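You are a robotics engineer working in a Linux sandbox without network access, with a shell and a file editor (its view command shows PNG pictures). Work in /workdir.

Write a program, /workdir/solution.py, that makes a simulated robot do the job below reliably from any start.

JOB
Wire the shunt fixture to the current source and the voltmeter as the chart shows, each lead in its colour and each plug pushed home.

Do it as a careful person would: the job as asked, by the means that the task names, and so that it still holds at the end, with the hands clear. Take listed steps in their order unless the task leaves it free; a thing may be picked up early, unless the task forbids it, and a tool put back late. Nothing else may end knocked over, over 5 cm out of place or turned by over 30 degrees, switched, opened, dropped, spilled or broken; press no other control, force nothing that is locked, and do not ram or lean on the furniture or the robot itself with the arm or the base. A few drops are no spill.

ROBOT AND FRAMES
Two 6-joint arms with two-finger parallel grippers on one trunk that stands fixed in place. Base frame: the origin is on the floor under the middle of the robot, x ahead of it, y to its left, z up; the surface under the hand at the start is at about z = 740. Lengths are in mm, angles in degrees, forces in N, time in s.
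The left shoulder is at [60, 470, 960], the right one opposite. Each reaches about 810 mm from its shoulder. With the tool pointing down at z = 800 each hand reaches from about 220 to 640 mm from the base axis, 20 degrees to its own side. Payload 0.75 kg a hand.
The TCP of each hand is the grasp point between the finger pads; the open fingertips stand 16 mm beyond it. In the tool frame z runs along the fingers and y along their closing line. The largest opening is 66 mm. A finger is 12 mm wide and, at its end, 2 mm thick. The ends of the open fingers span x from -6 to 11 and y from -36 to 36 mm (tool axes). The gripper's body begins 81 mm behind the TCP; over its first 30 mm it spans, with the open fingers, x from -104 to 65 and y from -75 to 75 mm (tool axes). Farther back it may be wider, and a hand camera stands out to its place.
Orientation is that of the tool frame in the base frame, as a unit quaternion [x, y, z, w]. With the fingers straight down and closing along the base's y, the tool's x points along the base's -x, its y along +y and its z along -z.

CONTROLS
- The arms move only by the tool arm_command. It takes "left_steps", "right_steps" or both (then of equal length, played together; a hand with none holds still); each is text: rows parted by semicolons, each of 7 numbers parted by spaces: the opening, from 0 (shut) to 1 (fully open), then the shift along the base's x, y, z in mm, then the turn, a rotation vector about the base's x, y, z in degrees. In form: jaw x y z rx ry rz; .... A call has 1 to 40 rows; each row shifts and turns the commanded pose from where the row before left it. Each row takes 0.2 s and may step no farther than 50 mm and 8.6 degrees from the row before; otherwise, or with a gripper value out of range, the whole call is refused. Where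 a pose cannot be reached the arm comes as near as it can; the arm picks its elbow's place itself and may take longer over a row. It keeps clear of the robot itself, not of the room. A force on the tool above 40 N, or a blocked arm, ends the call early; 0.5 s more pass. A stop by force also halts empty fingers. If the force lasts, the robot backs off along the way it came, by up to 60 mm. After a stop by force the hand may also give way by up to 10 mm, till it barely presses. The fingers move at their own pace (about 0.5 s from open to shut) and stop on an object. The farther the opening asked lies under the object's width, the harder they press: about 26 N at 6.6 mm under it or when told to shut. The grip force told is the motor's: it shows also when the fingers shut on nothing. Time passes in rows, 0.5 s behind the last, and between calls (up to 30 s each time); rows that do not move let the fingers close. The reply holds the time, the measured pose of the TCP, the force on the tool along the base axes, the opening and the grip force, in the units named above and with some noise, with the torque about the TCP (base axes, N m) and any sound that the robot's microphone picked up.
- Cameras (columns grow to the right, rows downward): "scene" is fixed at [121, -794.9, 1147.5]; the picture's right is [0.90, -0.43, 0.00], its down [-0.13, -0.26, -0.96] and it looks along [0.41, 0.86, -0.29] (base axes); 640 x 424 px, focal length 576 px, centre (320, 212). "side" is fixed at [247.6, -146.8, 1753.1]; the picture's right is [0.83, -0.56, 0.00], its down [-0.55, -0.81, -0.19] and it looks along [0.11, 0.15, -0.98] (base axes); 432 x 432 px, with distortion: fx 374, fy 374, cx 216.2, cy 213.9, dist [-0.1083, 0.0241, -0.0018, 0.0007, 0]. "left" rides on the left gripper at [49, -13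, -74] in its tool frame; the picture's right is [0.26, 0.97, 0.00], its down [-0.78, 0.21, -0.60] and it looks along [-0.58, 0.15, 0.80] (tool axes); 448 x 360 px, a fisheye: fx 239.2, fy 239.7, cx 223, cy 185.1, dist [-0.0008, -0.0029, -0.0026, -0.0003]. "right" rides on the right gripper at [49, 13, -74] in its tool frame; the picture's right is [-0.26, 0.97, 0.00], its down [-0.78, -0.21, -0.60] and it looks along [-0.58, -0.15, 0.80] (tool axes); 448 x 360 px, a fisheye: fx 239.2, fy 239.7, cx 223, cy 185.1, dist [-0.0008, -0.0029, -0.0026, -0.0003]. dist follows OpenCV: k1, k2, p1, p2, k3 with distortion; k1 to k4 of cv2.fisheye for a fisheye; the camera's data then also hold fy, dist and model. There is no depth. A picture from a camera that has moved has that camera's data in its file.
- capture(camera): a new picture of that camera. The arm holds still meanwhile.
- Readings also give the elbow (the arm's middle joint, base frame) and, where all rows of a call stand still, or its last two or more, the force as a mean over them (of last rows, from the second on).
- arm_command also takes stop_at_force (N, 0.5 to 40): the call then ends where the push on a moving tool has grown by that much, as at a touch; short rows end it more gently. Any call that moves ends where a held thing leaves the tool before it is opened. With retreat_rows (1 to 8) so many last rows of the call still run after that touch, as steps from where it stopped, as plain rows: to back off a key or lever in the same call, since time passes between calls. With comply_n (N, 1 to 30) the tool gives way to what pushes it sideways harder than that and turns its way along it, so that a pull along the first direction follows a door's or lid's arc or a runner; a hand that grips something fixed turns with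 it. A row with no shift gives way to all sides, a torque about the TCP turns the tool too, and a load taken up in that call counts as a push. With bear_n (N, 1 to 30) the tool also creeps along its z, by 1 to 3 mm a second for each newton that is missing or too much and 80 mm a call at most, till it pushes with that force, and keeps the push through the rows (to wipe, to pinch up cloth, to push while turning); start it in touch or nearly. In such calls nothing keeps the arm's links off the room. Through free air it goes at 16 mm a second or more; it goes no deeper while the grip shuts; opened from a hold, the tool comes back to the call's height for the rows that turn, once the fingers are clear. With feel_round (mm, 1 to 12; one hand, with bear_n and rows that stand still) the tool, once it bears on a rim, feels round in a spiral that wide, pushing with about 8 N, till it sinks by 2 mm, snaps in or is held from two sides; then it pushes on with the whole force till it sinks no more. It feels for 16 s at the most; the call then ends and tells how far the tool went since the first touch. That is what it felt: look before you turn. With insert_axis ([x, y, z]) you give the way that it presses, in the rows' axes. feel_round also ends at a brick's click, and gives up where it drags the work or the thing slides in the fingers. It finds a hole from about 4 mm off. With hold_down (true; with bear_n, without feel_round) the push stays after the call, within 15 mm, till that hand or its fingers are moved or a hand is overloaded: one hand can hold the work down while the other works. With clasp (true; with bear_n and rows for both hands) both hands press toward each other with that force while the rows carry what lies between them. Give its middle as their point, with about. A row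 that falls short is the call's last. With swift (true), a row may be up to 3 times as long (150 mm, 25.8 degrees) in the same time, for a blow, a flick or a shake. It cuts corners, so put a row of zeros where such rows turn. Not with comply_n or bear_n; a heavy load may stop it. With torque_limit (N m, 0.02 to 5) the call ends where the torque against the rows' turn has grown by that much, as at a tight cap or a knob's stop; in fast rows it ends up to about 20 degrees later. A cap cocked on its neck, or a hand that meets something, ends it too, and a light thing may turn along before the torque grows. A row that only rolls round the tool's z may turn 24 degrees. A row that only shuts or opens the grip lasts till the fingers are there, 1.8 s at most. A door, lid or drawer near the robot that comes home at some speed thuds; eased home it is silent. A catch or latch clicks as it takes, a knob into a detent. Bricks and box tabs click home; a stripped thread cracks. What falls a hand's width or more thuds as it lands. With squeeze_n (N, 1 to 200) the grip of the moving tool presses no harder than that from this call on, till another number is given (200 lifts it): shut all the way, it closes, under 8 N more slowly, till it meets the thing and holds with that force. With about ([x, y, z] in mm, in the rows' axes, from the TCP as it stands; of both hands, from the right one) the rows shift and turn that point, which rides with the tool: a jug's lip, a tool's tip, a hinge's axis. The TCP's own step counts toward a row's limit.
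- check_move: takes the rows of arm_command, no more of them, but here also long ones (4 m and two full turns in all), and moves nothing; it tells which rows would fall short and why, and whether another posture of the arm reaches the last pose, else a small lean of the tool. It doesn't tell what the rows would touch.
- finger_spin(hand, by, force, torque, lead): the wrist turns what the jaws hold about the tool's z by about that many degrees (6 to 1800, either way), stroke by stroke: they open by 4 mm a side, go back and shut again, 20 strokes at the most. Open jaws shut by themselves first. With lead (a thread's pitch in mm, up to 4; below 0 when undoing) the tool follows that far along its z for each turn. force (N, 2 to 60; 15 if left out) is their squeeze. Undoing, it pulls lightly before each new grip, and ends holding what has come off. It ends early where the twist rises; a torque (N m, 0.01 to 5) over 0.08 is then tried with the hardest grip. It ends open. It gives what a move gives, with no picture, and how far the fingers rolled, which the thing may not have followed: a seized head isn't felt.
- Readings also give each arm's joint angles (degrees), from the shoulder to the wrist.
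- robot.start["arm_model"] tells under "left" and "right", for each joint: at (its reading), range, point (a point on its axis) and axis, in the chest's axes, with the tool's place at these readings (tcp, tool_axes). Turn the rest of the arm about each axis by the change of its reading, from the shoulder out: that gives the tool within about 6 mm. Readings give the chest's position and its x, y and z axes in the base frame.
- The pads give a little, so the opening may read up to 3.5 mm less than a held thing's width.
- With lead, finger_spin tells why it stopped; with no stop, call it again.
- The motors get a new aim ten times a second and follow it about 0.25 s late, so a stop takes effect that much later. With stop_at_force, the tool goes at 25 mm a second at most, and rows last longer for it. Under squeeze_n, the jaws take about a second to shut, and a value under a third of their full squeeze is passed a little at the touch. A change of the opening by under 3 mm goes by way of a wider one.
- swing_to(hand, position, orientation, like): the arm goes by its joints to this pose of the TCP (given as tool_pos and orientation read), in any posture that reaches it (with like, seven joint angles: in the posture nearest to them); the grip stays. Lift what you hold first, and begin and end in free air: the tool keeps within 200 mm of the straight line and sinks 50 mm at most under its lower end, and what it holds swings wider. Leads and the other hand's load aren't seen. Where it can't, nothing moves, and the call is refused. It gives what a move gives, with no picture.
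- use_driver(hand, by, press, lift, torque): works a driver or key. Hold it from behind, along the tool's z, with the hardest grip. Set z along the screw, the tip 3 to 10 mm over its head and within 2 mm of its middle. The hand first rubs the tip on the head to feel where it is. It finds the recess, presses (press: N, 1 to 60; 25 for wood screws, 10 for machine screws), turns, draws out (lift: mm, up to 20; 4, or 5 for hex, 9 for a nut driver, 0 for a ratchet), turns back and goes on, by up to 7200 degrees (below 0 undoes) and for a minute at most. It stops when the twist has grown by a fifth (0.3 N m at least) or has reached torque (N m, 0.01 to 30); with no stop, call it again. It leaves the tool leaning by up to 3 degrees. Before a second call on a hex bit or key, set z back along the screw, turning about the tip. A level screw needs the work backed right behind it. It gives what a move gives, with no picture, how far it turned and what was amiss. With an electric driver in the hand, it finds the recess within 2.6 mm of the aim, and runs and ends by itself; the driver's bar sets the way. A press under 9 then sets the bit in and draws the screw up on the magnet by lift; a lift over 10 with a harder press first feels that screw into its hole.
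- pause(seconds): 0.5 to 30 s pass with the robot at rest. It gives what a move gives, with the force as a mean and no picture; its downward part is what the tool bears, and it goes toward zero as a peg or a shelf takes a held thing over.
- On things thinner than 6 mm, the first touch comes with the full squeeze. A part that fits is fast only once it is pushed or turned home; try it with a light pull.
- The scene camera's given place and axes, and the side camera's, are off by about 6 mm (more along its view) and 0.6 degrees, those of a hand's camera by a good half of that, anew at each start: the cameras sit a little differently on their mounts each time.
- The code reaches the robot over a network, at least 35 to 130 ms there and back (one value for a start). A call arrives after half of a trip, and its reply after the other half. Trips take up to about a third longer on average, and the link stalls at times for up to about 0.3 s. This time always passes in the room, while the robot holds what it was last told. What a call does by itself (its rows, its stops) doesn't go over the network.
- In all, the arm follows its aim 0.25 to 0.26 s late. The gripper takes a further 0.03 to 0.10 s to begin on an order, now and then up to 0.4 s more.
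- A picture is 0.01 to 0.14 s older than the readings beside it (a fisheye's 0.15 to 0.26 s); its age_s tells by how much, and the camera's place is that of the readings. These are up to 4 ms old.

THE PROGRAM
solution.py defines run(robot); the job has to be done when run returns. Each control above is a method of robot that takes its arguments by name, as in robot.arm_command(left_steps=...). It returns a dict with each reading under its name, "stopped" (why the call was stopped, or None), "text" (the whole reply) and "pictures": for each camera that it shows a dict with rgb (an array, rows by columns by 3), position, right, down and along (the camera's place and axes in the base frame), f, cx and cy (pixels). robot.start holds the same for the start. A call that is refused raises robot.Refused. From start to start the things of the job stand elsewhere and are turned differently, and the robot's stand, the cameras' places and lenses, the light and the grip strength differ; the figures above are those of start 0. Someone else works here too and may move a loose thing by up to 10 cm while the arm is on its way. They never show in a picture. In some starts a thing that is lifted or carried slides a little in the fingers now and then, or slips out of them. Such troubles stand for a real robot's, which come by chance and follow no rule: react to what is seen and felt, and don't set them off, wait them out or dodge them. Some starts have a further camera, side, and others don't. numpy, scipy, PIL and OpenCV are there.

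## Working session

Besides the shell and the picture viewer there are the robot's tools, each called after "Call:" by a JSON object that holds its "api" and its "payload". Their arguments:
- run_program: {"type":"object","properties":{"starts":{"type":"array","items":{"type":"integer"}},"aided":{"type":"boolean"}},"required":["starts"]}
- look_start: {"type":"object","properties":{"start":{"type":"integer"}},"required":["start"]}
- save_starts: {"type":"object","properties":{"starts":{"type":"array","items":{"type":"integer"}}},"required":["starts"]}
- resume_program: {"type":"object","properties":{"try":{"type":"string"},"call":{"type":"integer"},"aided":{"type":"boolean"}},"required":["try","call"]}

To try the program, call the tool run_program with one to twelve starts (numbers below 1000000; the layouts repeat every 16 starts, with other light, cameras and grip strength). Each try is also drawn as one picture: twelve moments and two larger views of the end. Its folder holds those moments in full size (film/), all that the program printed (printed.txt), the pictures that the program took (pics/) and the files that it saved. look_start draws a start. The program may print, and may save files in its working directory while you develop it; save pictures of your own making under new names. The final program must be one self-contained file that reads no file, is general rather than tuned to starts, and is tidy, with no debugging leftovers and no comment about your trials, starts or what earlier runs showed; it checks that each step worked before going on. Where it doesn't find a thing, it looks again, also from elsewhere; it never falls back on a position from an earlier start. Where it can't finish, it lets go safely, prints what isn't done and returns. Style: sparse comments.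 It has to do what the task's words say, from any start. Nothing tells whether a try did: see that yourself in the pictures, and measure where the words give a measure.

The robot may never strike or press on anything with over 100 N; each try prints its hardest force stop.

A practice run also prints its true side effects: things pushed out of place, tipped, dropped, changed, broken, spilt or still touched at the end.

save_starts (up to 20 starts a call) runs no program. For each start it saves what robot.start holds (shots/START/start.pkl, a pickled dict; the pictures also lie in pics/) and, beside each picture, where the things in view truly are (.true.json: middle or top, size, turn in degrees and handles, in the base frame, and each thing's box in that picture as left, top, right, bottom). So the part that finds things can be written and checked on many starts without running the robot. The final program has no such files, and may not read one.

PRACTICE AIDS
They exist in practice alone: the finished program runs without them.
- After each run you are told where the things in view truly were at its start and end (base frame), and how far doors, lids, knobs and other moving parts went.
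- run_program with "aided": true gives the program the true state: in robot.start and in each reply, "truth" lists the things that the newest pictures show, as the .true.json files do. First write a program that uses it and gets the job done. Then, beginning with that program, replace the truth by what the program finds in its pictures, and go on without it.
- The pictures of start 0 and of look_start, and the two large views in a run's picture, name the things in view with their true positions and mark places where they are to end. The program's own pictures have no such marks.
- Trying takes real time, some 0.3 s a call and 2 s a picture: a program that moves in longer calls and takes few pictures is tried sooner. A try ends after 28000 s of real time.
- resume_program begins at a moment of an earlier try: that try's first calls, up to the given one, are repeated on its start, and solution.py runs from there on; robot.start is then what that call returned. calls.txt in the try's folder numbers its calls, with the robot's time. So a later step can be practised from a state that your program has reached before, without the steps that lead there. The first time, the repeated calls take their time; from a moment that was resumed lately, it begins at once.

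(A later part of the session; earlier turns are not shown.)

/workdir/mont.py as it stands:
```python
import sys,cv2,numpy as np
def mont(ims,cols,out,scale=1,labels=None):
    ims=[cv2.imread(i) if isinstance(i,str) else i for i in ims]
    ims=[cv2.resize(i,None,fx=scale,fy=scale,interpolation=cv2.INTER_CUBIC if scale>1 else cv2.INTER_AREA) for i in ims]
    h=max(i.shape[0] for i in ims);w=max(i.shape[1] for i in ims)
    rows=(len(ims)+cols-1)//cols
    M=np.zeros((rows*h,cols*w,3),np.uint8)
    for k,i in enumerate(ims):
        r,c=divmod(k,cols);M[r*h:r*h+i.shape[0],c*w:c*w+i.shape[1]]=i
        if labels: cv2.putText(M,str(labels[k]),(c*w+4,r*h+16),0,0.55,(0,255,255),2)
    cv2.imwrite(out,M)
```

View /workdir/v/a.png

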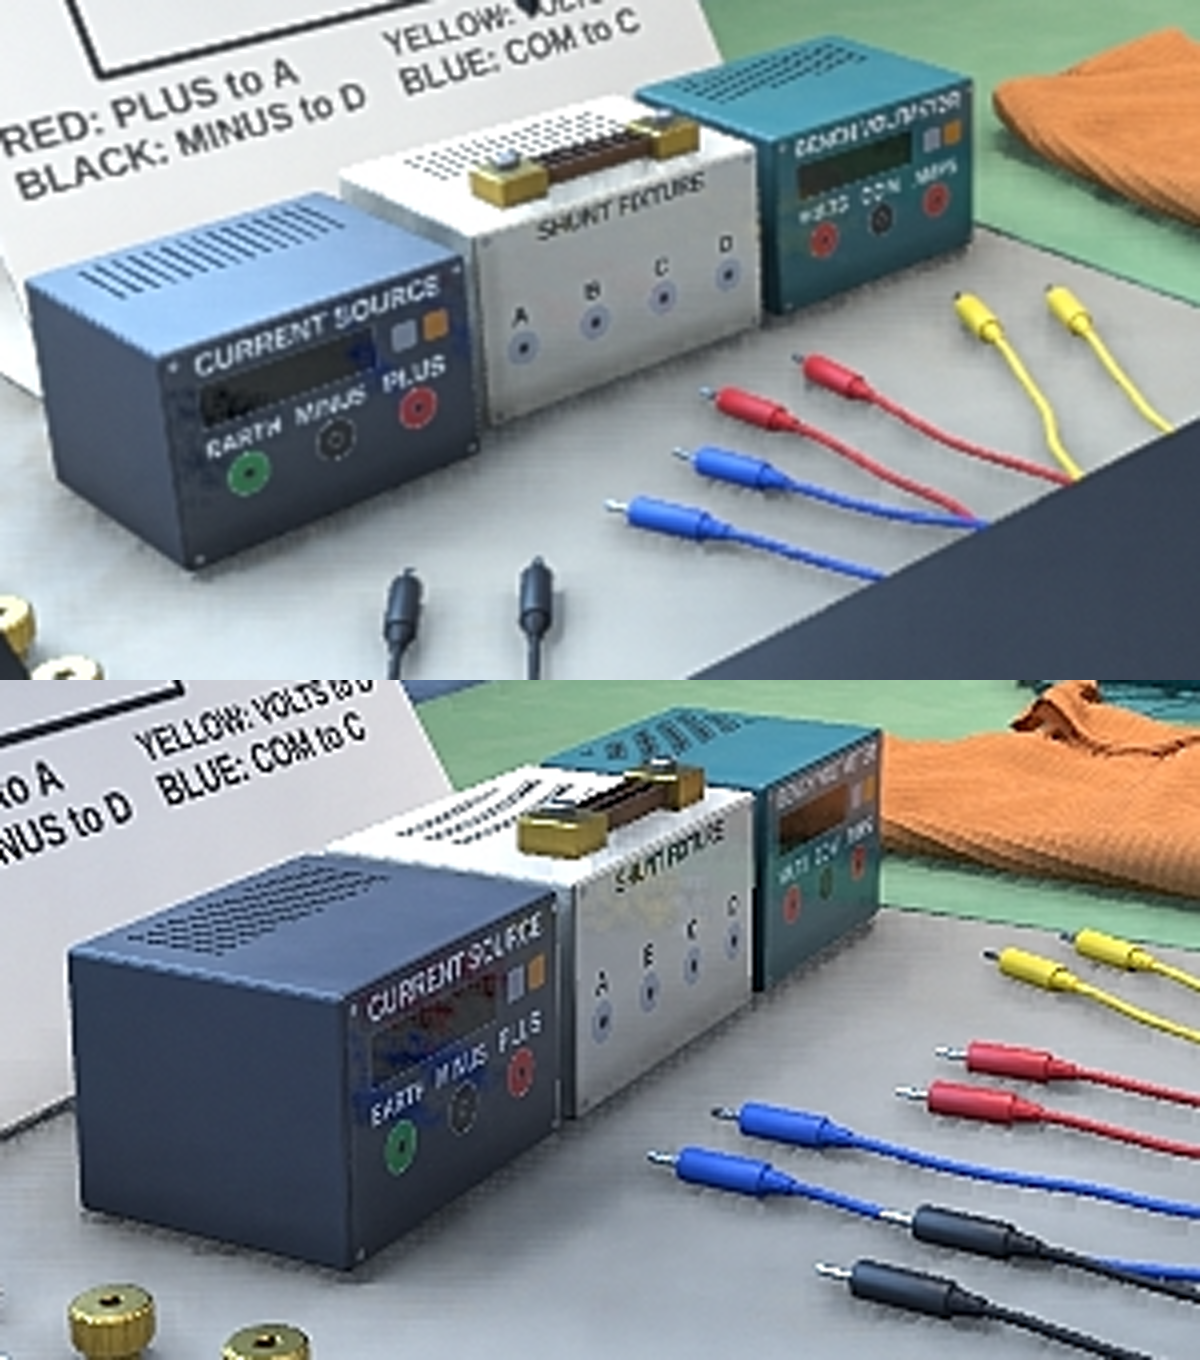

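View /workdir/v/b.png

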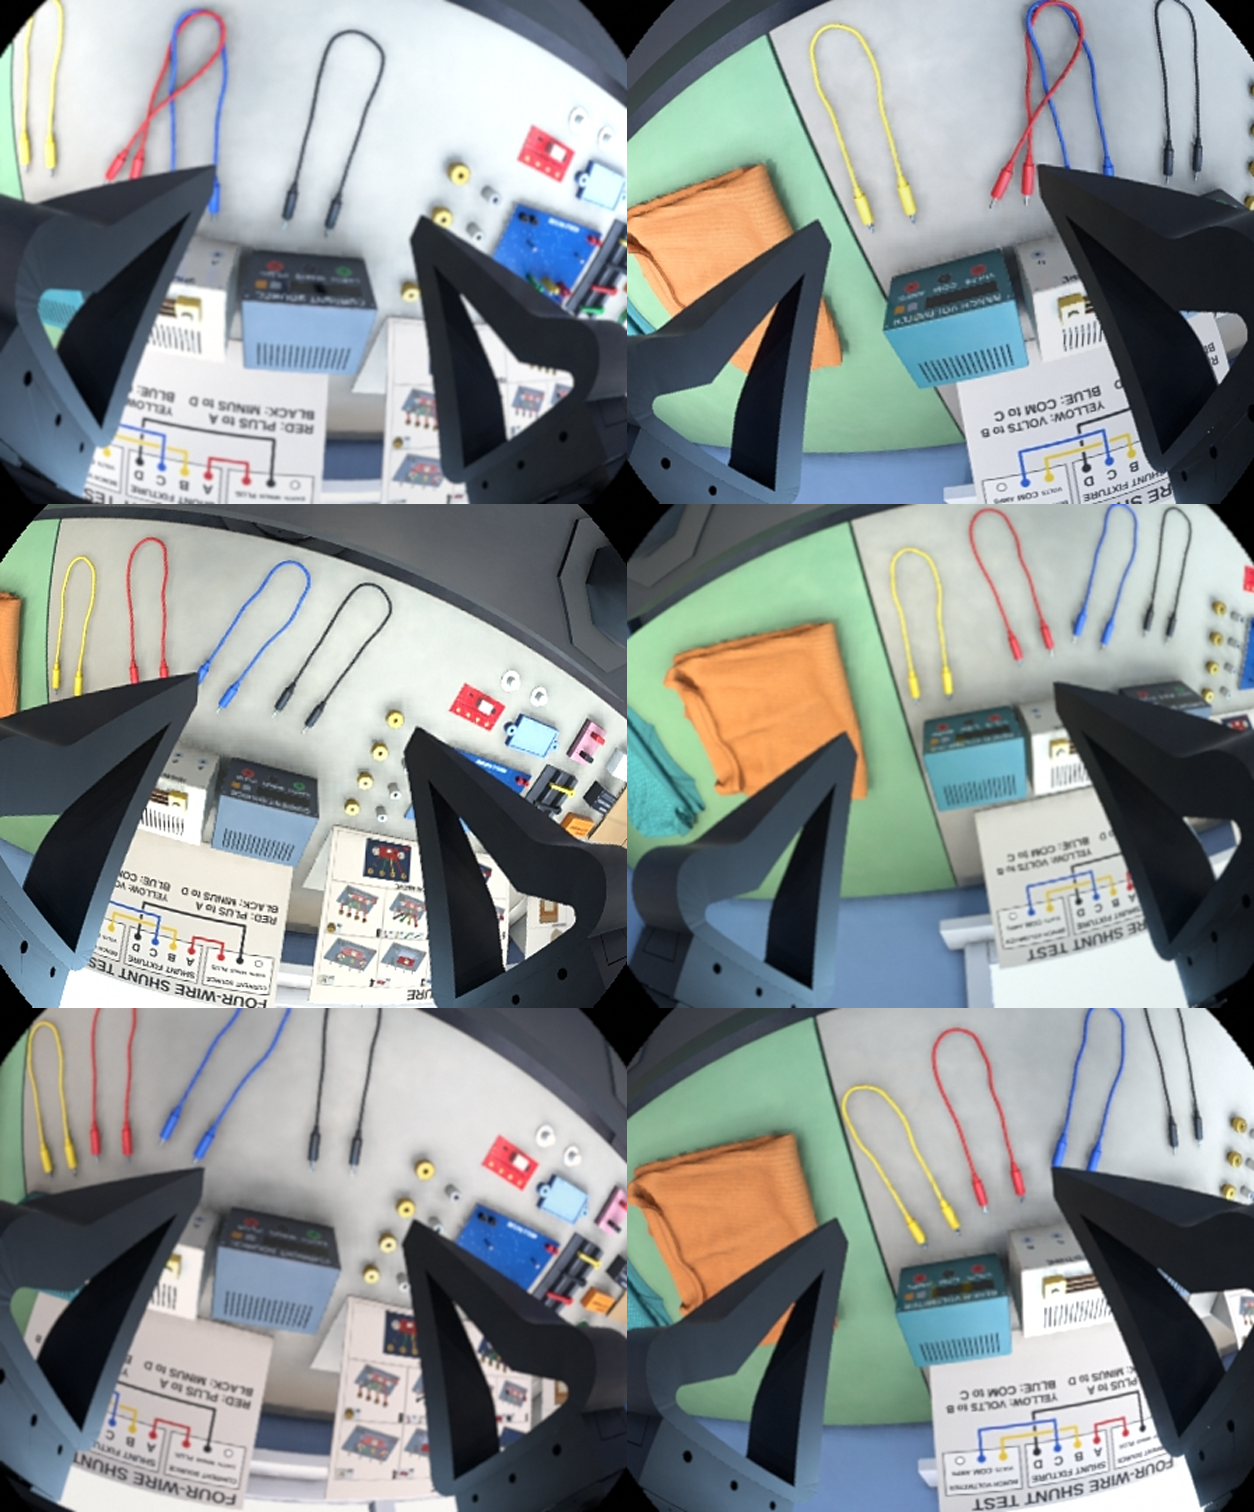

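```bash
cd /workdir; cat > base.py <<'E'
import numpy as np, cv2, pickle, time, os
from scipy.spatial.transform import Rotation as Rot
np.set_printoptions(precision=2, suppress=True, linewidth=200)
R0 = np.diag([-1., 1., -1.])
def tool(pitch=0., yaw=0., roll=0.):
    return Rot.from_euler('ZXY', [yaw, roll, -pitch], degrees=True).as_matrix() @ R0
LOG = []
class Arm:
    def __init__(s, robot, side):
        s.r, s.side = robot, side
        s.read(robot.start)
        s.cp, s.cR = s.p.copy(), s.R.copy()
        s.jaw = 1.
    def read(s, o):
        s.o = o
        s.p = np.array(o[s.side + '_tool_pos'], float)
        s.R = Rot.from_quat(o[s.side + '_orientation']).as_matrix()
        s.f = np.array(o[s.side + '_wrist_force'], float)
        s.gap = o[s.side + '_finger_gap']
    def rows(s, rows, **kw):
        txt = '; '.join(' '.join('%.3f' % v for v in r) for r in rows)
        o = s.r.arm_command(**{s.side + '_steps': txt}, **kw)
        s.read(o)
        LOG.append(('cmd', s.side, txt, kw, {k: v for k, v in o.items() if k != 'pictures'}))
        return o
    def go(s, p, R=None, jaw=None, step=30., still=2, **kw):
        R = s.cR if R is None else R
        if jaw is not None: s.jaw = jaw
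        d = np.array(p, float) - s.cp
        w = Rot.from_matrix(R @ s.cR.T).as_rotvec(degrees=True)
        n = int(max(1, np.ceil(np.linalg.norm(d) / step), np.ceil(np.linalg.norm(w) / 7)))
        o = s.rows([[s.jaw, *(d / n), *(w / n)]] * n + [[s.jaw, 0, 0, 0, 0, 0, 0]] * still, **kw)
        s.cp, s.cR = np.array(p, float), R
        s.show()
        return o
    def show(s, tag=''):
        print(tag, s.side, 't', s.o['t'], 'cmd', s.cp, 'err', s.p - s.cp, 'rot', Rot.from_matrix(s.R @ s.cR.T).as_rotvec(degrees=True), 'F', s.f, 'gap', s.gap, s.o['stopped'])
def cap(robot, cam, tag=''):
    o = robot.capture(camera=cam)
    LOG.append(('cap', cam, tag, o))
    return o
def dump():
    pickle.dump(LOG, open('log.pkl', 'wb'))
E
cat > e1.py <<'E'
def run(robot):
    print(os.getcwd(), os.listdir('.'), os.path.exists('/workdir/base.py'), dir(robot))
    L, Rr = Arm(robot, 'left'), Arm(robot, 'right')
    print(robot.start.get('truth'))
    try:
        Rr.go([300, -280, 950], tool(0, 0))
        o = L.go([330, 100, 880], tool(0, 0)); print(o['text'], o['pictures'].keys())
        o = cap(robot, 'left'); print(o['text'], o.keys())
        L.go([400, 140, 800], tool(25, 0)); cap(robot, 'left')
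        L.go([440, 140, 790], tool(25, 0)); cap(robot, 'left')
        L.go([440, 140, 790], tool(25, 0), jaw=12/66, still=4); cap(robot, 'left')
        L.go([440, 140, 790], tool(10, 0)); cap(robot, 'left')
        L.go([440, 140, 790], tool(35, 0)); cap(robot, 'left')
        L.go([440, 10, 790], tool(25, 0)); cap(robot, 'left')
        L.go([400, 0, 800], tool(25, 0), jaw=1); cap(robot, 'left'); cap(robot, 'scene')
        L.go([330, 250, 950], tool(0, 0))
        Rr.go([400, -160, 800], tool(25, 0)); cap(robot, 'right')
        Rr.go([450, -160, 790], tool(25, 0)); cap(robot, 'right')
        Rr.go([450, -10, 790], tool(25, 0)); cap(robot, 'right')
    finally:
        dump()
E
cat base.py e1.py > solution.py
```

```text
(no output)
```

Call:
{"api": "run_program", "payload": {"starts": [0], "aided": true}}

```text
start 0: the program ran to its end; ended at 25 s after 25 calls; force stops 0; side effects: none; picture: runs/002_start0/film.png
truly, at the start (base frame, mm): red patch lead middle [325.0, -21.0, 747.0]; red banana plug middle [426.0, -59.0, 747.0], turned 75.0 degrees; red banana plug middle [423.0, -87.0, 746.0], turned 54.0 degrees; black patch lead middle [329.0, 148.0, 743.0]; black banana plug middle [446.0, 165.0, 746.0], turned -94.0 degrees; black banana plug middle [443.0, 117.0, 746.0], turned -94.0 degrees; yellow patch lead middle [295.0, -201.0, 743.0]; yellow banana plug middle [412.0, -185.0, 746.0], turned -94.0 degrees; yellow banana plug middle [408.0, -233.0, 746.0], turned -94.0 degrees; blue patch lead middle [332.0, 6.0, 744.0]; blue banana plug middle [448.0, 34.0, 746.0], turned -88.0 degrees; blue banana plug middle [447.0, -14.0, 746.0], turned -91.0 degrees; brass thumb nut middle [365.0, 287.0, 750.0], turned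 -90.0 degrees; current source middle [554.0, 153.0, 787.0], turned -86.0 degrees; brass thumb nut middle [420.0, 287.0, 750.0], turned -90.0 degrees; bench voltmeter middle [554.0, -170.0, 787.0], turned -89.0 degrees
truly, at the end (base frame, mm): red patch lead middle [325.0, -21.0, 747.0]; red banana plug middle [426.0, -59.0, 747.0], turned 75.0 degrees; red banana plug middle [423.0, -87.0, 746.0], turned 54.0 degrees; black patch lead middle [329.0, 148.0, 743.0]; black banana plug middle [446.0, 165.0, 746.0], turned -94.0 degrees; black banana plug middle [443.0, 117.0, 746.0], turned -94.0 degrees; yellow patch lead middle [295.0, -201.0, 743.0]; yellow banana plug middle [412.0, -185.0, 746.0], turned -94.0 degrees; yellow banana plug middle [408.0, -233.0, 746.0], turned -94.0 degrees; blue patch lead middle [332.0, 6.0, 744.0]; blue banana plug middle [448.0, 34.0, 746.0], turned -88.0 degrees; blue banana plug middle [447.0, -14.0, 746.0], turned -91.0 degrees; shunt fixture middle [553.0, -10.0, 797.0], turned -90.0 degrees; bench voltmeter middle [554.0, -170.0, 787.0], turned -89.0 degrees; current source middle [554.0, 153.0, 787.0], turned -86.0 degrees; brass thumb nut middle [365.0, 287.0, 750.0], turned -90.0 degrees
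oltmeter', 'centre': [554.0, -170.0, 787.0], 'size': [135.0, 110.0, 95.0], 'yaw': -89.0, 'tilt': 0, 'foot_top_z': [740.0, 835.0]}]
 right t 2.2 cmd [ 300. -280.  950.] err [-0.3  0.6  2.7] rot [-0.11  0.46  0.11] F [6.9 5.3 0.1] gap 66.2 None
 left t 4.0 cmd [330. 100. 880.] err [1.6 1.7 5.9] rot [-0.23 -0.34  0.  ] F [ 1.3 -1.9  2.9] gap 66.2 None
t: 4.0
left_tool_pos: [331.6, 101.7, 885.9]
left_orientation: [0.0, 1.0, -0.002, 0.003]
left_wrist_force: [1.3, -1.9, 2.9]
left_mean force: [0.4, -0.98, 3.06]
left_torque: [0.19, 0.06, -0.04]
left_finger_gap: 66.2
left_grasp_force: 0.0
left_joint angles: [53.6, 25.1, 0.0, 88.6, -0.1, 65.8, 53.6]
left_elbow: [168.7, 322.4, 1208.2]
right_tool_pos: [299.5, -279.5, 952.6]
right_orientation: [-0.001, 1.0, -0.001, -0.004]
right_wrist_force: [6.3, 4.5, 0.5]
right_mean force: [5.81, 4.84, 0.44]
right_torque: [-0.19, 0.12, 0.04]
right_finger_gap: 66.2
right_grasp_force: 0.1
right_joint angles: [38.4, -5.8, 0.0, 117.7, 0.2, 68.4, 38.2]
right_elbow: [84.3, -451.9, 1263.3]
left joints allow a turn about the tool's z of: [230.0, -120.0]
chest position: [-0.2, 0.1, 959.9]
chest axes: [[1.0, 0.0, 0.0], [0.0, 1.0, 0.0], [0.0, 0.0, 1.0]] dict_keys([])
taken dict_keys(['stopped', 'text', 'taken', 'truth', 'pictures'])
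 left t 5.8 cmd [400. 140. 800.] err [-1.4  0.7  5.2] rot [-0.4  -0.54 -0.32] F [ 1.  -1.8  2.7] gap 66.2 None
 left t 7.2 cmd [440. 140. 790.] err [-4.6  4.   3.5] rot [-0.06  0.04 -0.25] F [-4.4  5.3  2.5] gap 66.2 None
 left t 9.3 cmd [440. 140. 790.] err [-4.   3.4  2.9] rot [-0.17  0.04 -0.27] F [-4.2  4.5  2.2] gap 12.0 None
 left t 11.0 cmd [440. 140. 790.] err [-4.7  2.1  1.6] rot [-0.57  0.02 -0.05] F [-5.   4.3  1.1] gap 12.0 None
 left t 12.8 cmd [440. 140. 790.] err [-2.6  4.2 -7.8] rot [ 0.72  0.7  -0.37] F [ 4.8 -7.9 -5.3] gap 12.0 None
 left t 14.8 cmd [440.  10. 790.] err [-1.3  4.4  0. ] rot [-0.09 -0.07 -0.14] F [-6.2  9.9  2.7] gap 12.0 None
 left t 16.3 cmd [400.   0. 800.] err [ -2.7   4.1 -15.7] rot [ 0.89  0.51 -0.86] F [  6.4 -12.8  -5.6] gap 65.8 None
 left t 19.4 cmd [330. 250. 950.] err [ 1.1 -0.4  0.8] rot [0.   0.46 0.  ] F [ 5.4 -4.9 -2. ] gap 65.8 None
 right t 21.9 cmd [ 400. -160.  800.] err [-3.7 -5.4  1.6] rot [0.22 0.4  0.05] F [-3.8 -4.7  3.4] gap 66.2 None
 right t 23.3 cmd [ 450. -160.  790.] err [-2.8 -2.9  1.3] rot [0.37 0.18 0.43] F [-5.5 -6.3  1.7] gap 66.2 None
 right t 25.4 cmd [450. -10. 790.] err [-4.2 -3.3 -1.1] rot [0.12 0.18 0.5 ] F [ -7.9 -12.    2.8] gap 66.2 None
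```

```bash
cd /workdir; ls -R runs | head -70; head -c 900 runs/002_start0/printed.txt; cat runs/002_start0/calls.txt | head -8
```

```text
runs:
002_start0

runs/002_start0:
calls.txt
film
film.png
log.pkl
pics
printed.txt
solution.py

runs/002_start0/film:
00_0s.png
01_6s.png
02_6s.png
03_11s.png
04_11s.png
05_16s.png
06_16s.png
07_16s.png
08_16s.png
09_22s.png
10_22s.png
11_25s.png

runs/002_start0/pics:
000_left.json
000_left.png
000_right.json
000_right.png
000_scene.json
000_scene.png
000_side.json
000_side.png
003_left.json
003_left.png
006_left.json
006_left.png
008_left.json
008_left.png
010_left.json
010_left.png
013_left.json
013_left.png
015_left.json
015_left.png
017_left.json
017_left.png
020_left.json
020_left.png
021_scene.json
021_scene.png
025_right.json
025_right.png
027_right.json
027_right.png
029_right.json
029_right.png
/workdir/runs/002_start0 ['.link', 'solution.py', 'printed.txt', 'pics'] True ['Refused', '__class__', '__delattr__', '__dict__', '__dir__', '__doc__', '__eq__', '__firstlineno__', '__format__', '__ge__', '__getattr__', '__getattribute__', '__getstate__', '__gt__', '__hash__', '__init__', '__init_subclass__', '__le__', '__lt__', '__module__', '__ne__', '__new__', '__reduce__', '__reduce_ex__', '__repr__', '__setattr__', '__sizeof__', '__static_attributes__', '__str__', '__subclasshook__', '__weakref__', '_answer', '_n', 'start']
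[{'name': 'red patch lead', 'centre': [325.0, -21.0, 747.0], 'corners': [[269.0, 26.0, 750.0], [254.0, -1.0, 746.0], [402.0, -72.0, 746.0], [400.0, -52.0, 746.0]], 'top_z': 750.0}, {'name': 'red banana plug', 'centre': [426.0, -59.0, 747.0], 'size': [12.0, 12.0, 56.0], 'yaw': 75.0, 'tilt': 93, 'foot_top_z': [738.0, 755.0]}, {'name': 'red banana plug', 'centre': [1 2.2 s arm_command
2 4.0 s arm_command
3 4.0 s capture
4 5.8 s arm_command
5 5.9 s capture
6 7.2 s arm_command
7 7.3 s capture
8 9.3 s arm_command
```

View /workdir/runs/002_start0/film.png

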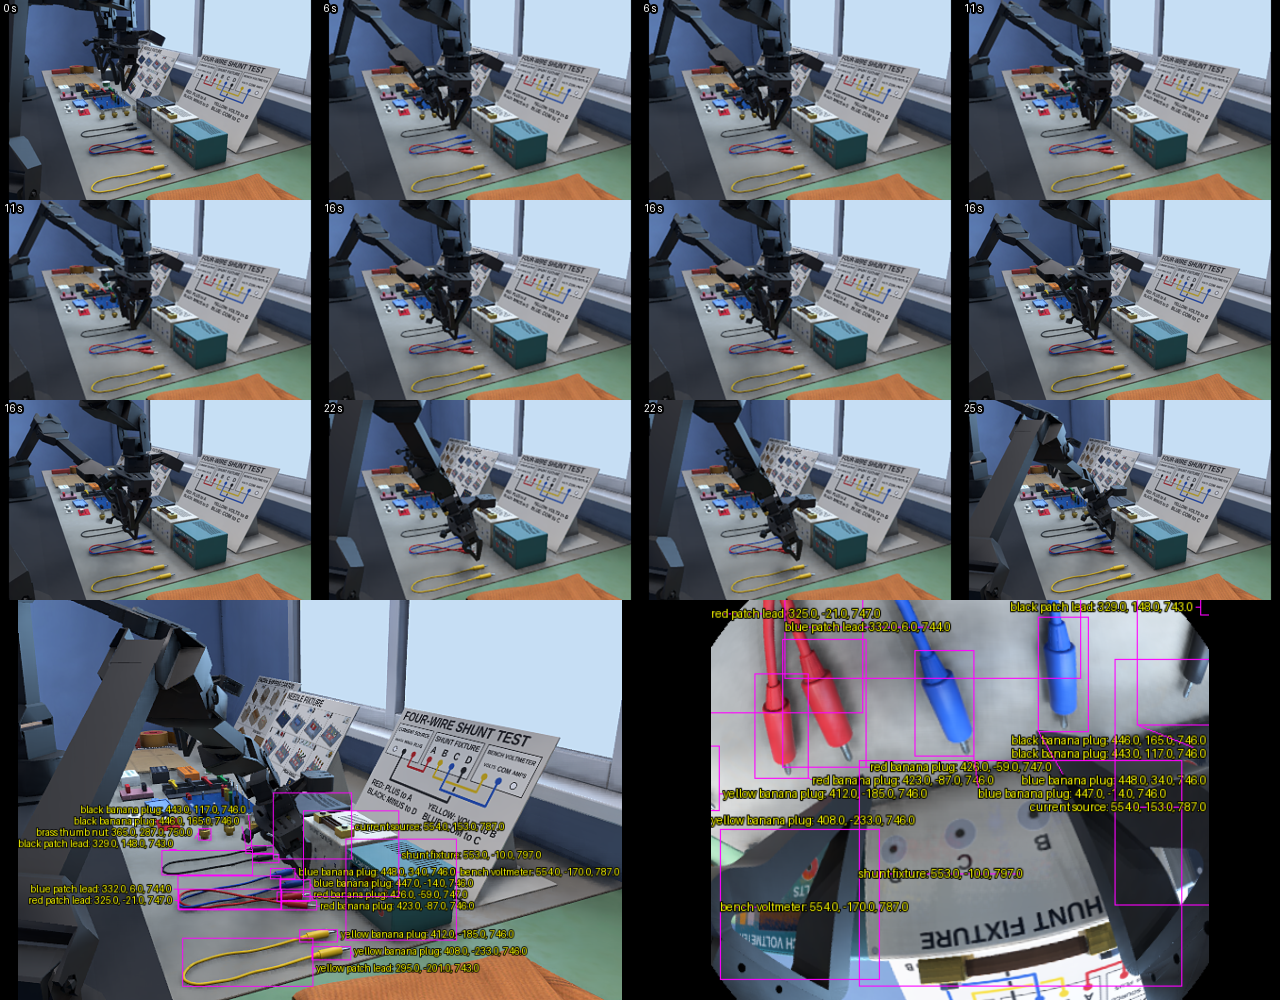

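```bash
cd /workdir; python3 -c "
from mont import *
import glob
fs=sorted(f for f in glob.glob('runs/002_start0/pics/*.png') if '000_' not in f and 'scene' not in f)
mont([cv2.imread(f)[::-1,::-1].copy() for f in fs],3,'v/a.png',scale=1.1,labels=[f[-12:] for f in fs])
"
```

```text
(no output)
```

View /workdir/v/a.png

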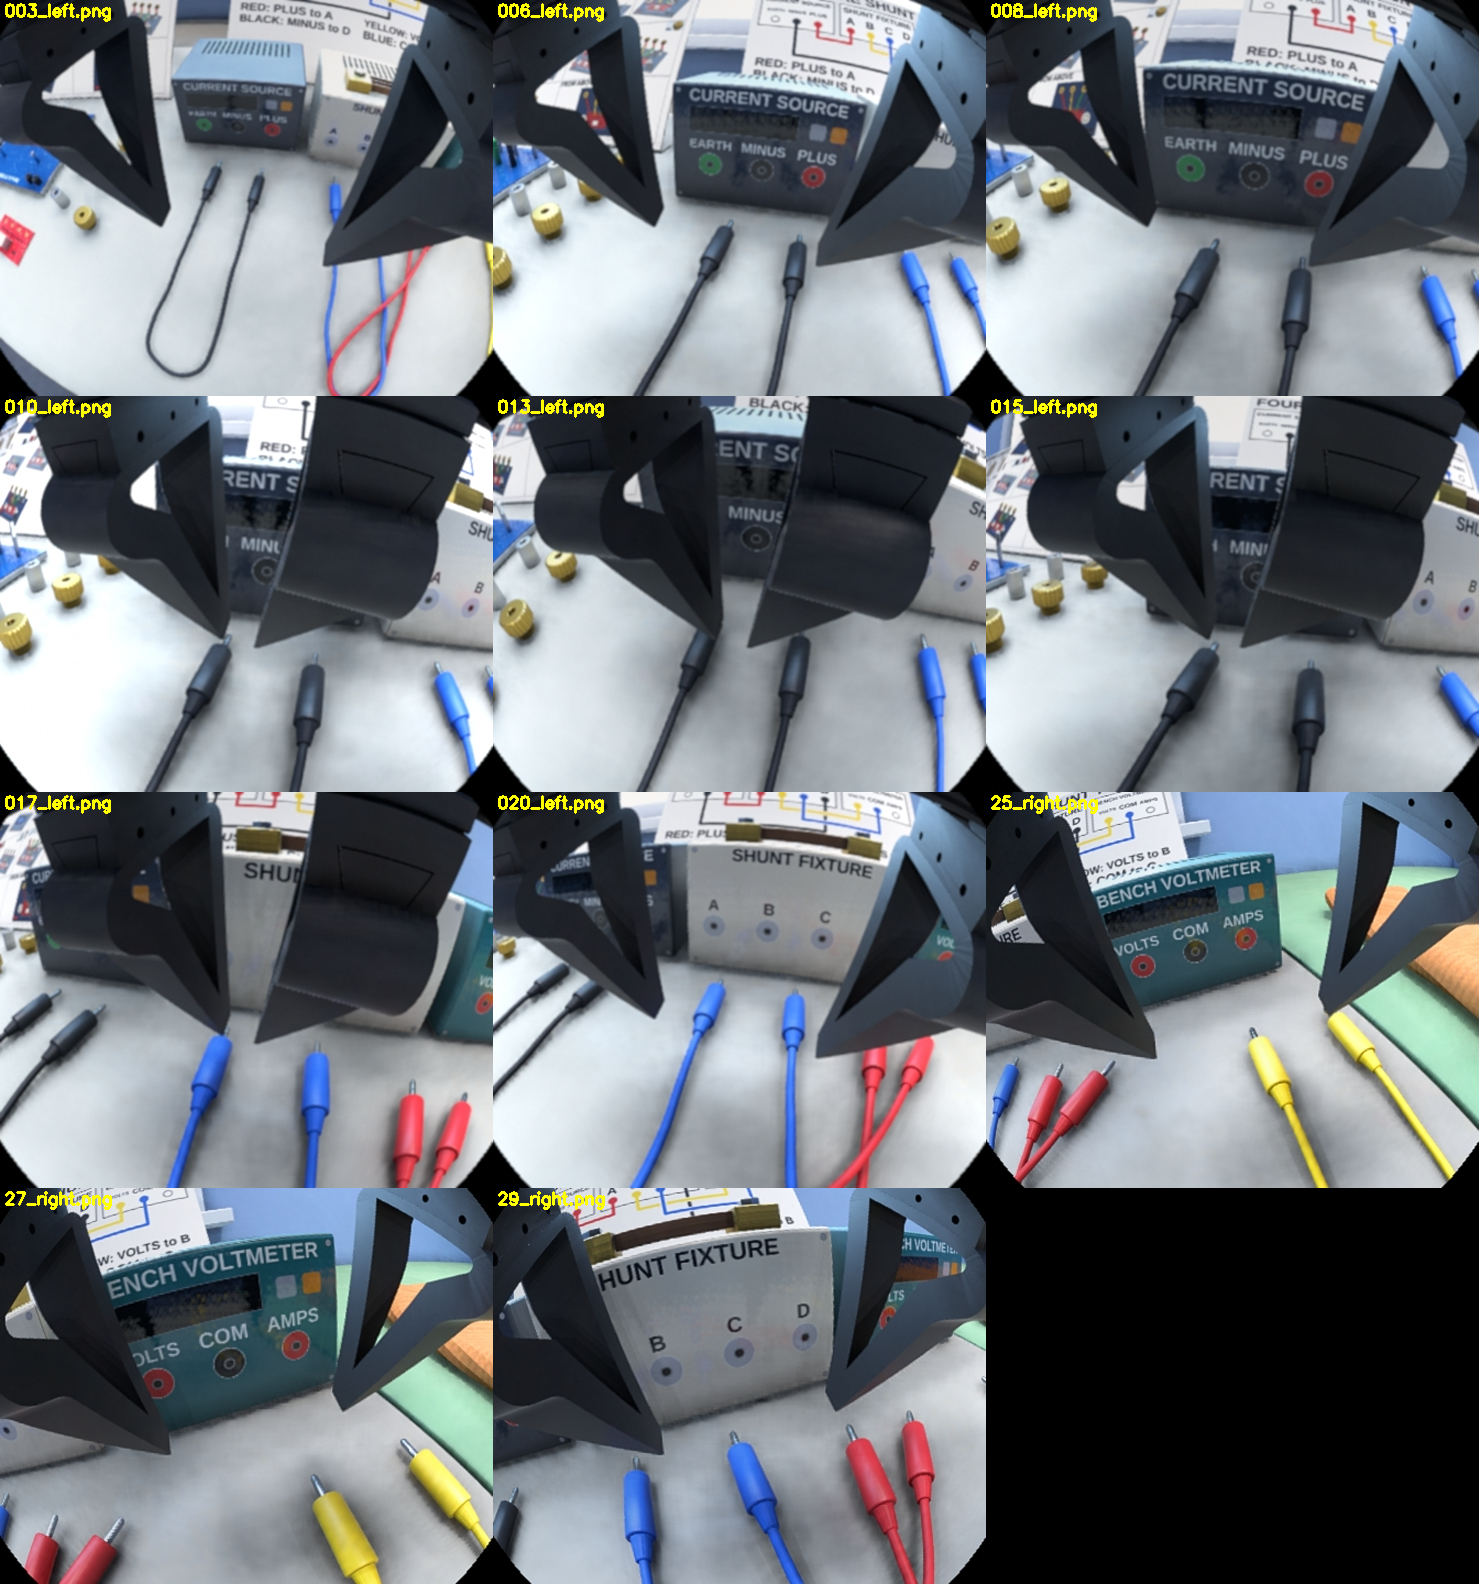

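```bash
cd /workdir; cat > geo.py <<'E'
import numpy as np, cv2, json, pickle
from scipy.spatial.transform import Rotation as Rot
from scipy.optimize import least_squares
np.set_printoptions(precision=2, suppress=True, linewidth=200)
class Cam:
    def __init__(s, d):
        s.d = d
        s.p = np.array(d['position'], float)
        M = np.array([d['right'], d['down'], d['along']], float).T
        u, _, vt = np.linalg.svd(M); s.R = u @ vt
        s.f = np.array([d['f'], d.get('fy', d['f'])]); s.c = np.array([d['cx'], d['cy']])
        s.model = d.get('model'); s.k = np.array(d.get('dist', [0] * 5), float)
        s.rgb = d.get('rgb')
    def pc(s, X):
        X = np.asarray(X, float)
        if s.model == 'fisheye':
            r = np.hypot(X[..., 0], X[..., 1]) + 1e-12
            t = np.arctan2(r, X[..., 2]); t2 = t * t; k = s.k
            td = t * (1 + t2 * (k[0] + t2 * (k[1] + t2 * (k[2] + t2 * k[3]))))
            return X[..., :2] * (td / r)[..., None] * s.f + s.c
        x, y = X[..., 0] / X[..., 2], X[..., 1] / X[..., 2]; r2 = x * x + y * y; k = s.k
        g = 1 + r2 * (k[0] + r2 * (k[1] + r2 * k[4]))
        return np.stack([x * g + 2 * k[2] * x * y + k[3] * (r2 + 2 * x * x), y * g + k[2] * (r2 + 2 * y * y) + 2 * k[3] * x * y], -1) * s.f + s.c
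    def proj(s, X):
        return s.pc((np.asarray(X, float) - s.p) @ s.R)
    def rayc(s, uv):
        m = (np.asarray(uv, float) - s.c) / s.f
        if s.model == 'fisheye':
            td = np.linalg.norm(m, axis=-1) + 1e-12; t = td.copy(); k = s.k
            for _ in range(6):
                t2 = t * t; t = td / (1 + t2 * (k[0] + t2 * (k[1] + t2 * (k[2] + t2 * k[3]))))
            return np.concatenate([m * (np.sin(t) / td)[..., None], np.cos(t)[..., None]], -1)
        v = np.concatenate([m, np.ones_like(m[..., :1])], -1)
        for _ in range(8):
            v[..., :2] += m - (s.pc(v) - s.c) / s.f
        return v / np.linalg.norm(v, axis=-1, keepdims=True)
    def ray(s, uv): return s.rayc(uv) @ s.R.T
    def moved(s, x):
        import copy
        c = copy.copy(s); c.p = s.p + x[:3]; c.R = Rot.from_rotvec(x[3:6], degrees=True).as_matrix() @ s.R
        return c
    def warp(s, X, img=None):
        uv = s.proj(X).astype(np.float32)
        return cv2.remap(s.rgb if img is None else img, uv[..., 0], uv[..., 1], cv2.INTER_CUBIC)
def load(f):
    d = json.load(open(f + '.json')); d['rgb'] = cv2.imread(f + '.png')[..., ::-1].copy()
    return Cam(d)
def face(c, yaw, U, V):
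    a = np.radians(yaw + 90); n = np.array([np.cos(a), np.sin(a), 0]); r = np.array([n[1], -n[0], 0])
    return np.array([c[0], c[1], 740.]) - 55 * n + np.asarray(U)[..., None] * r + np.asarray(V)[..., None] * np.array([0, 0, 1.])
E
python3 -c "
from geo import *
from mont import *
V,U=np.mgrid[115:-20:-0.2,-100:100:0.2]
ims=[]
for f,c,y in [('008_left',(554,153),-86),('006_left',(554,153),-86),('020_left',(553,-10),-90),('029_right',(553,-10),-90),('027_right',(554,-170),-89),('025_right',(554,-170),-89)]:
    cam=load('runs/002_start0/pics/'+f)
    ims.append(cam.warp(face(c,y,U,V))[...,::-1].copy())
mont(ims,2,'v/a.png',0.75)
"
```

```text
(no output)
```

View /workdir/v/a.png

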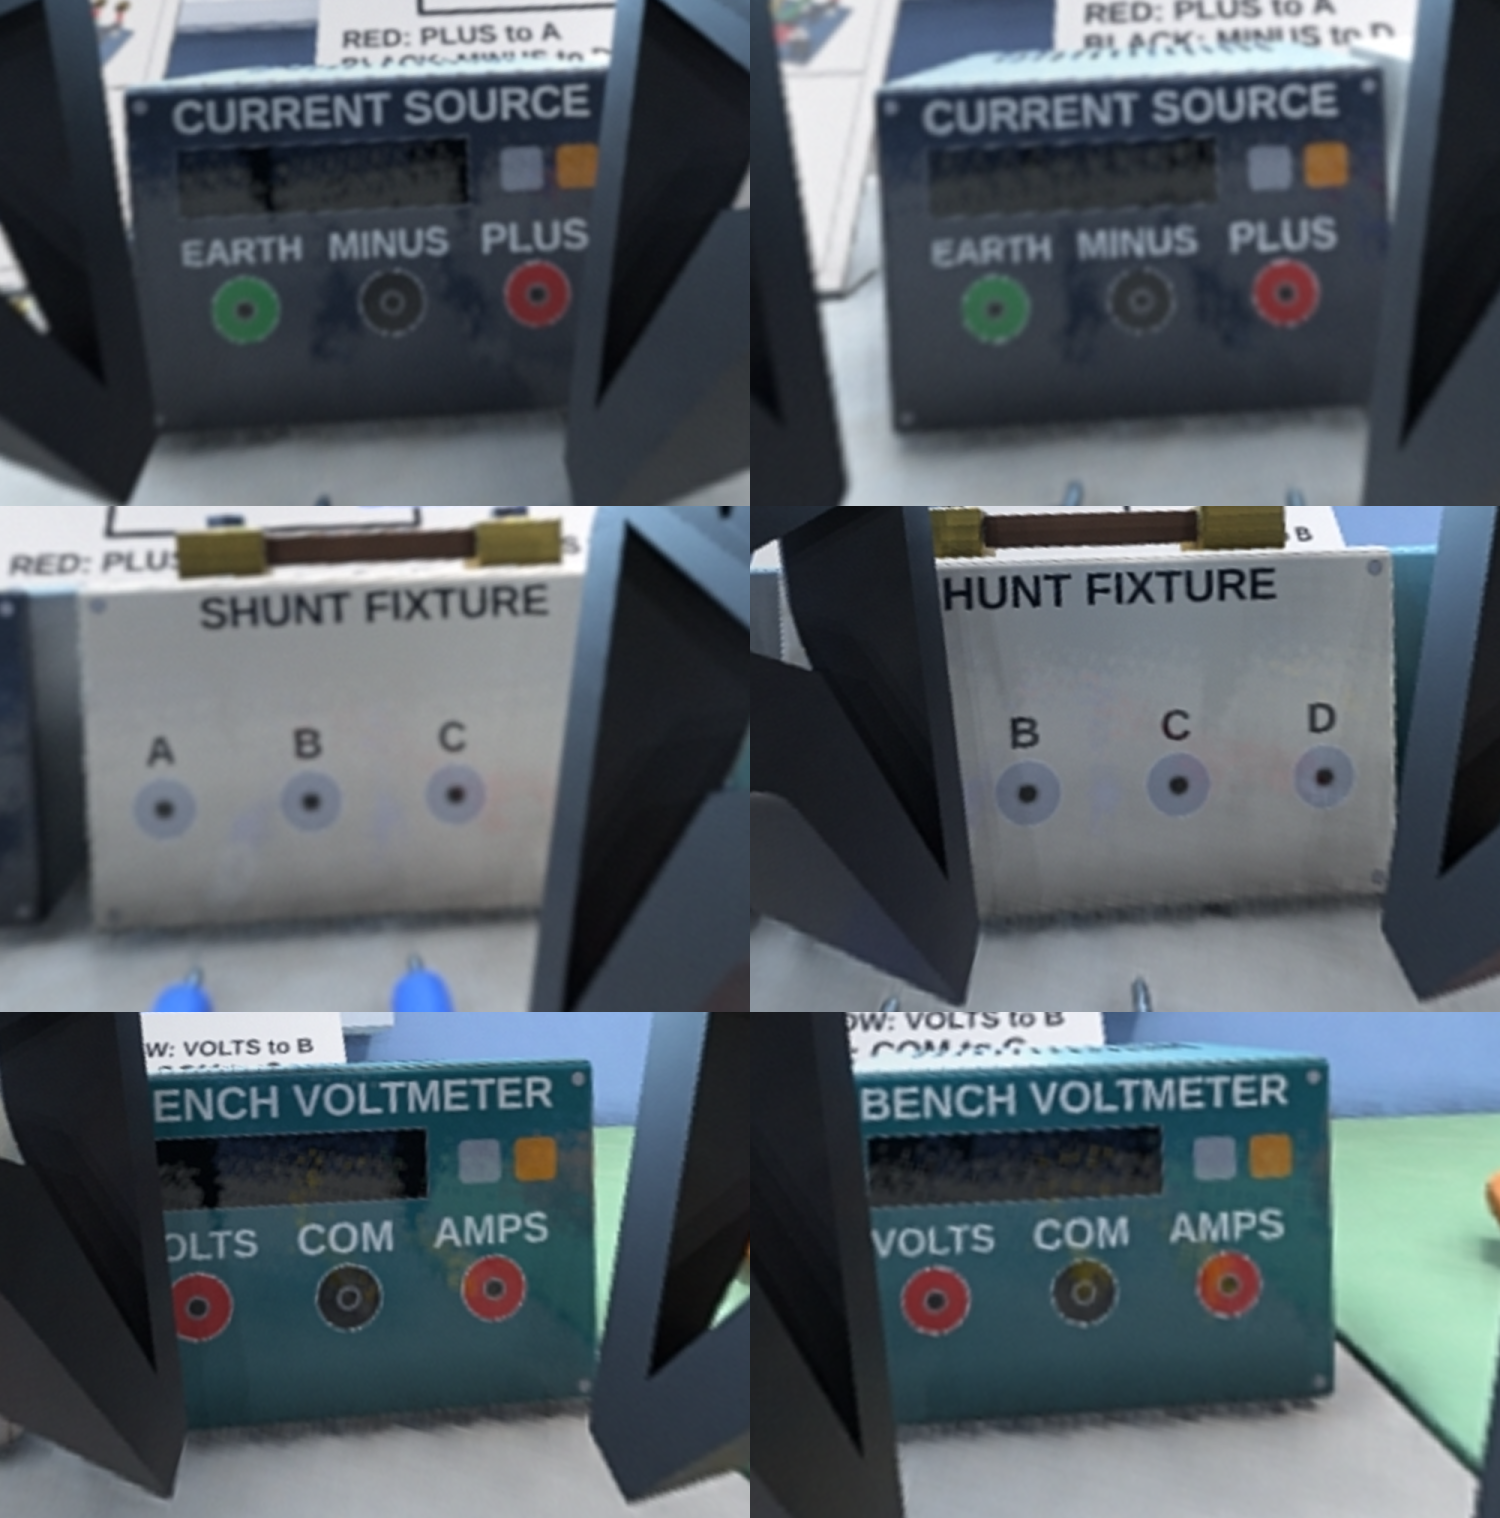

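```bash
cd /workdir; cat > fit1.py <<'E'
from geo import *
V=[('008_left',(554,153),-86,135,dict(TL=(140,107),BL=(160,419),s0=(245,310),s1=(392,301),s2=(537,294),g=(521,168))),
('006_left',(554,153),-86,135,dict(TL=(891,107),TR=(1369,86),BL=(908,418),s0=(995,309),s1=(1140,300),s2=(1285,293),g=(1269,167),o=(1326,164))),
('020_left',(553,-10),-90,155,dict(TL=(97,606),BL=(114,915),s0=(164,809),s1=(311,801),s2=(456,794))),
('029_right',(553,-10),-90,155,dict(TR=(1375,568),BR=(1378,877),s1=(1028,793),s2=(1179,785),s3=(1324,777))),
('027_right',(554,-170),-89,135,dict(TR=(578,1079),BR=(585,1385),s0=(197,1307),s1=(349,1298),s2=(494,1288),g=(480,1161),o=(535,1159))),
('025_right',(554,-170),-89,135,dict(TR=(1314,1076),BR=(1320,1382),s0=(935,1300),s1=(1084,1292),s2=(1228,1284),g=(1215,1158),o=(1271,1156)))]
obs=[]
for i,(f,c,y,W,P) in enumerate(V):
    cam=load('runs/002_start0/pics/'+f)
    uv={k:cam.proj(face(c,y,-100+(p[0]%750)/3.75,115-(p[1]%506)/3.75)) for k,p in P.items()}
    obs.append((cam,c,y,W,uv))
def model(k,W,g):
    a,h,s,gu,gv,ou,s2=g
    if k[0]=='s': return ((int(k[1])-1)*s if W==135 else (int(k[1])-1.5)*s2,h)
    if k=='g': return gu,gv
    if k=='o': return ou,gv
    return ((W/2-a)*(1 if k[1]=='R' else -1), 95-a if k[0]=='T' else a)
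def res(x):
    r=[]
    for i,(cam,c,y,W,uv) in enumerate(obs):
        d=x[7+6*i:13+6*i]; cm=cam.moved(d)
        for k in uv: r+=list(cm.proj(face(c,y,*model(k,W,x[:7])))-uv[k])
        r+=list(d*0.02)
    r.append((x[0]-4)*0.1)
    return np.array(r)
o=least_squares(res,np.r_[4,35,40,35,70,50,40,np.zeros(36)])
print(o.x[:7],np.sqrt(np.mean(o.fun**2)));print(o.x[7:].reshape(-1,6))
L=pickle.load(open('runs/002_start0/log.pkl','rb'))
for e in L:
    if e[0]=='cap': print(e[1],[t['name'] for t in e[3]['truth']][:3], e[3]['pictures'][e[1]]['age_s'],e[3]['taken'])
E
python3 fit1.py
```

```text
[ 8.76 35.   36.27 33.38 66.82 47.44 36.55] 0.16272513338926908
[[11.59  5.69  0.44  2.4   2.23 -1.31]
 [13.99  7.65  1.1   2.19  2.28 -1.82]
 [11.75  3.5  -0.39  2.47  1.63 -1.3 ]
 [14.04  0.65 -7.67  1.44  1.17 -3.93]
 [13.86 -3.46 -5.65  1.98  1.53 -3.31]
 [17.14 -6.03 -3.6   1.89  2.37 -2.72]]
left ['red patch lead', 'red banana plug', 'red banana plug'] 0.21 
left ['red patch lead', 'red banana plug', 'red banana plug'] 0.227 
left ['red patch lead', 'red banana plug', 'red banana plug'] 0.224 
left ['red patch lead', 'red banana plug', 'red banana plug'] 0.222 
left ['red patch lead', 'red banana plug', 'red banana plug'] 0.212 
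left ['red patch lead', 'red banana plug', 'red banana plug'] 0.209 
left ['red patch lead', 'red banana plug', 'red banana plug'] 0.217 
left ['red patch lead', 'red banana plug', 'red banana plug'] 0.214 
scene ['red patch lead', 'red banana plug', 'red banana plug'] 0.094 
right ['red patch lead', 'red banana plug', 'red banana plug'] 0.212 
right ['red patch lead', 'red banana plug', 'red banana plug'] 0.219 
right ['red patch lead', 'red banana plug', 'red banana plug'] 0.24 
```

```bash
cd /workdir; python3 - <<'E'
s=open('fit1.py').read()
s=s.replace("a,h,s,gu,gv,ou,s2=g","a,h,b,gu,gv,ou,s2=g;s=40").replace("95-a if k[0]=='T' else a","95-b if k[0]=='T' else b").replace("np.r_[4,35,40,","np.r_[4,35,4,").replace("r.append((x[0]-4)*0.1)","")
s=s[:s.index("L=pickle")]
exec(s)
print(o.fun)
E
```

```text
[ 2.33 33.69  4.88 36.92 68.68 52.53 40.09] 0.12163538933734154
[[-2.25  3.24  4.31  2.6   1.64 -0.87]
 [-4.05  4.83  5.36  2.38  1.52 -1.41]
 [-3.97  4.63  4.78  2.46  1.96 -1.5 ]
 [ 2.89  0.75 -2.91  1.52  1.47 -3.59]
 [ 1.98 -0.4  -2.4   1.79  0.96 -3.83]
 [-0.16 -2.08 -0.53  1.66  1.48 -3.47]]
[-0.03 -0.34  0.4   0.23 -0.16  0.15  0.03 -0.21 -0.2   0.09 -0.02  0.08 -0.05  0.06  0.09  0.05  0.03 -0.02  0.   -0.12  0.1   0.34  0.17  0.17  0.09  0.19 -0.24 -0.2  -0.15  0.06 -0.1  -0.21  0.14
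 -0.23 -0.08  0.1   0.11  0.05  0.03 -0.03  0.    0.17 -0.15 -0.12 -0.04  0.03  0.1  -0.11  0.08  0.03 -0.08  0.09  0.1   0.05  0.04 -0.03 -0.02 -0.1  -0.05 -0.01  0.01 -0.06  0.07  0.07 -0.02  0.09
  0.06  0.01 -0.06  0.03  0.03 -0.07  0.    0.17  0.23 -0.28 -0.28 -0.08  0.09  0.13  0.03 -0.13  0.06 -0.04 -0.12  0.22  0.04 -0.01 -0.05  0.04  0.02 -0.08 -0.06 -0.04  0.08 -0.01 -0.03  0.01  0.06
 -0.01 -0.21 -0.03  0.06 -0.01  0.1   0.1  -0.   -0.04 -0.01  0.03  0.03 -0.07]
```

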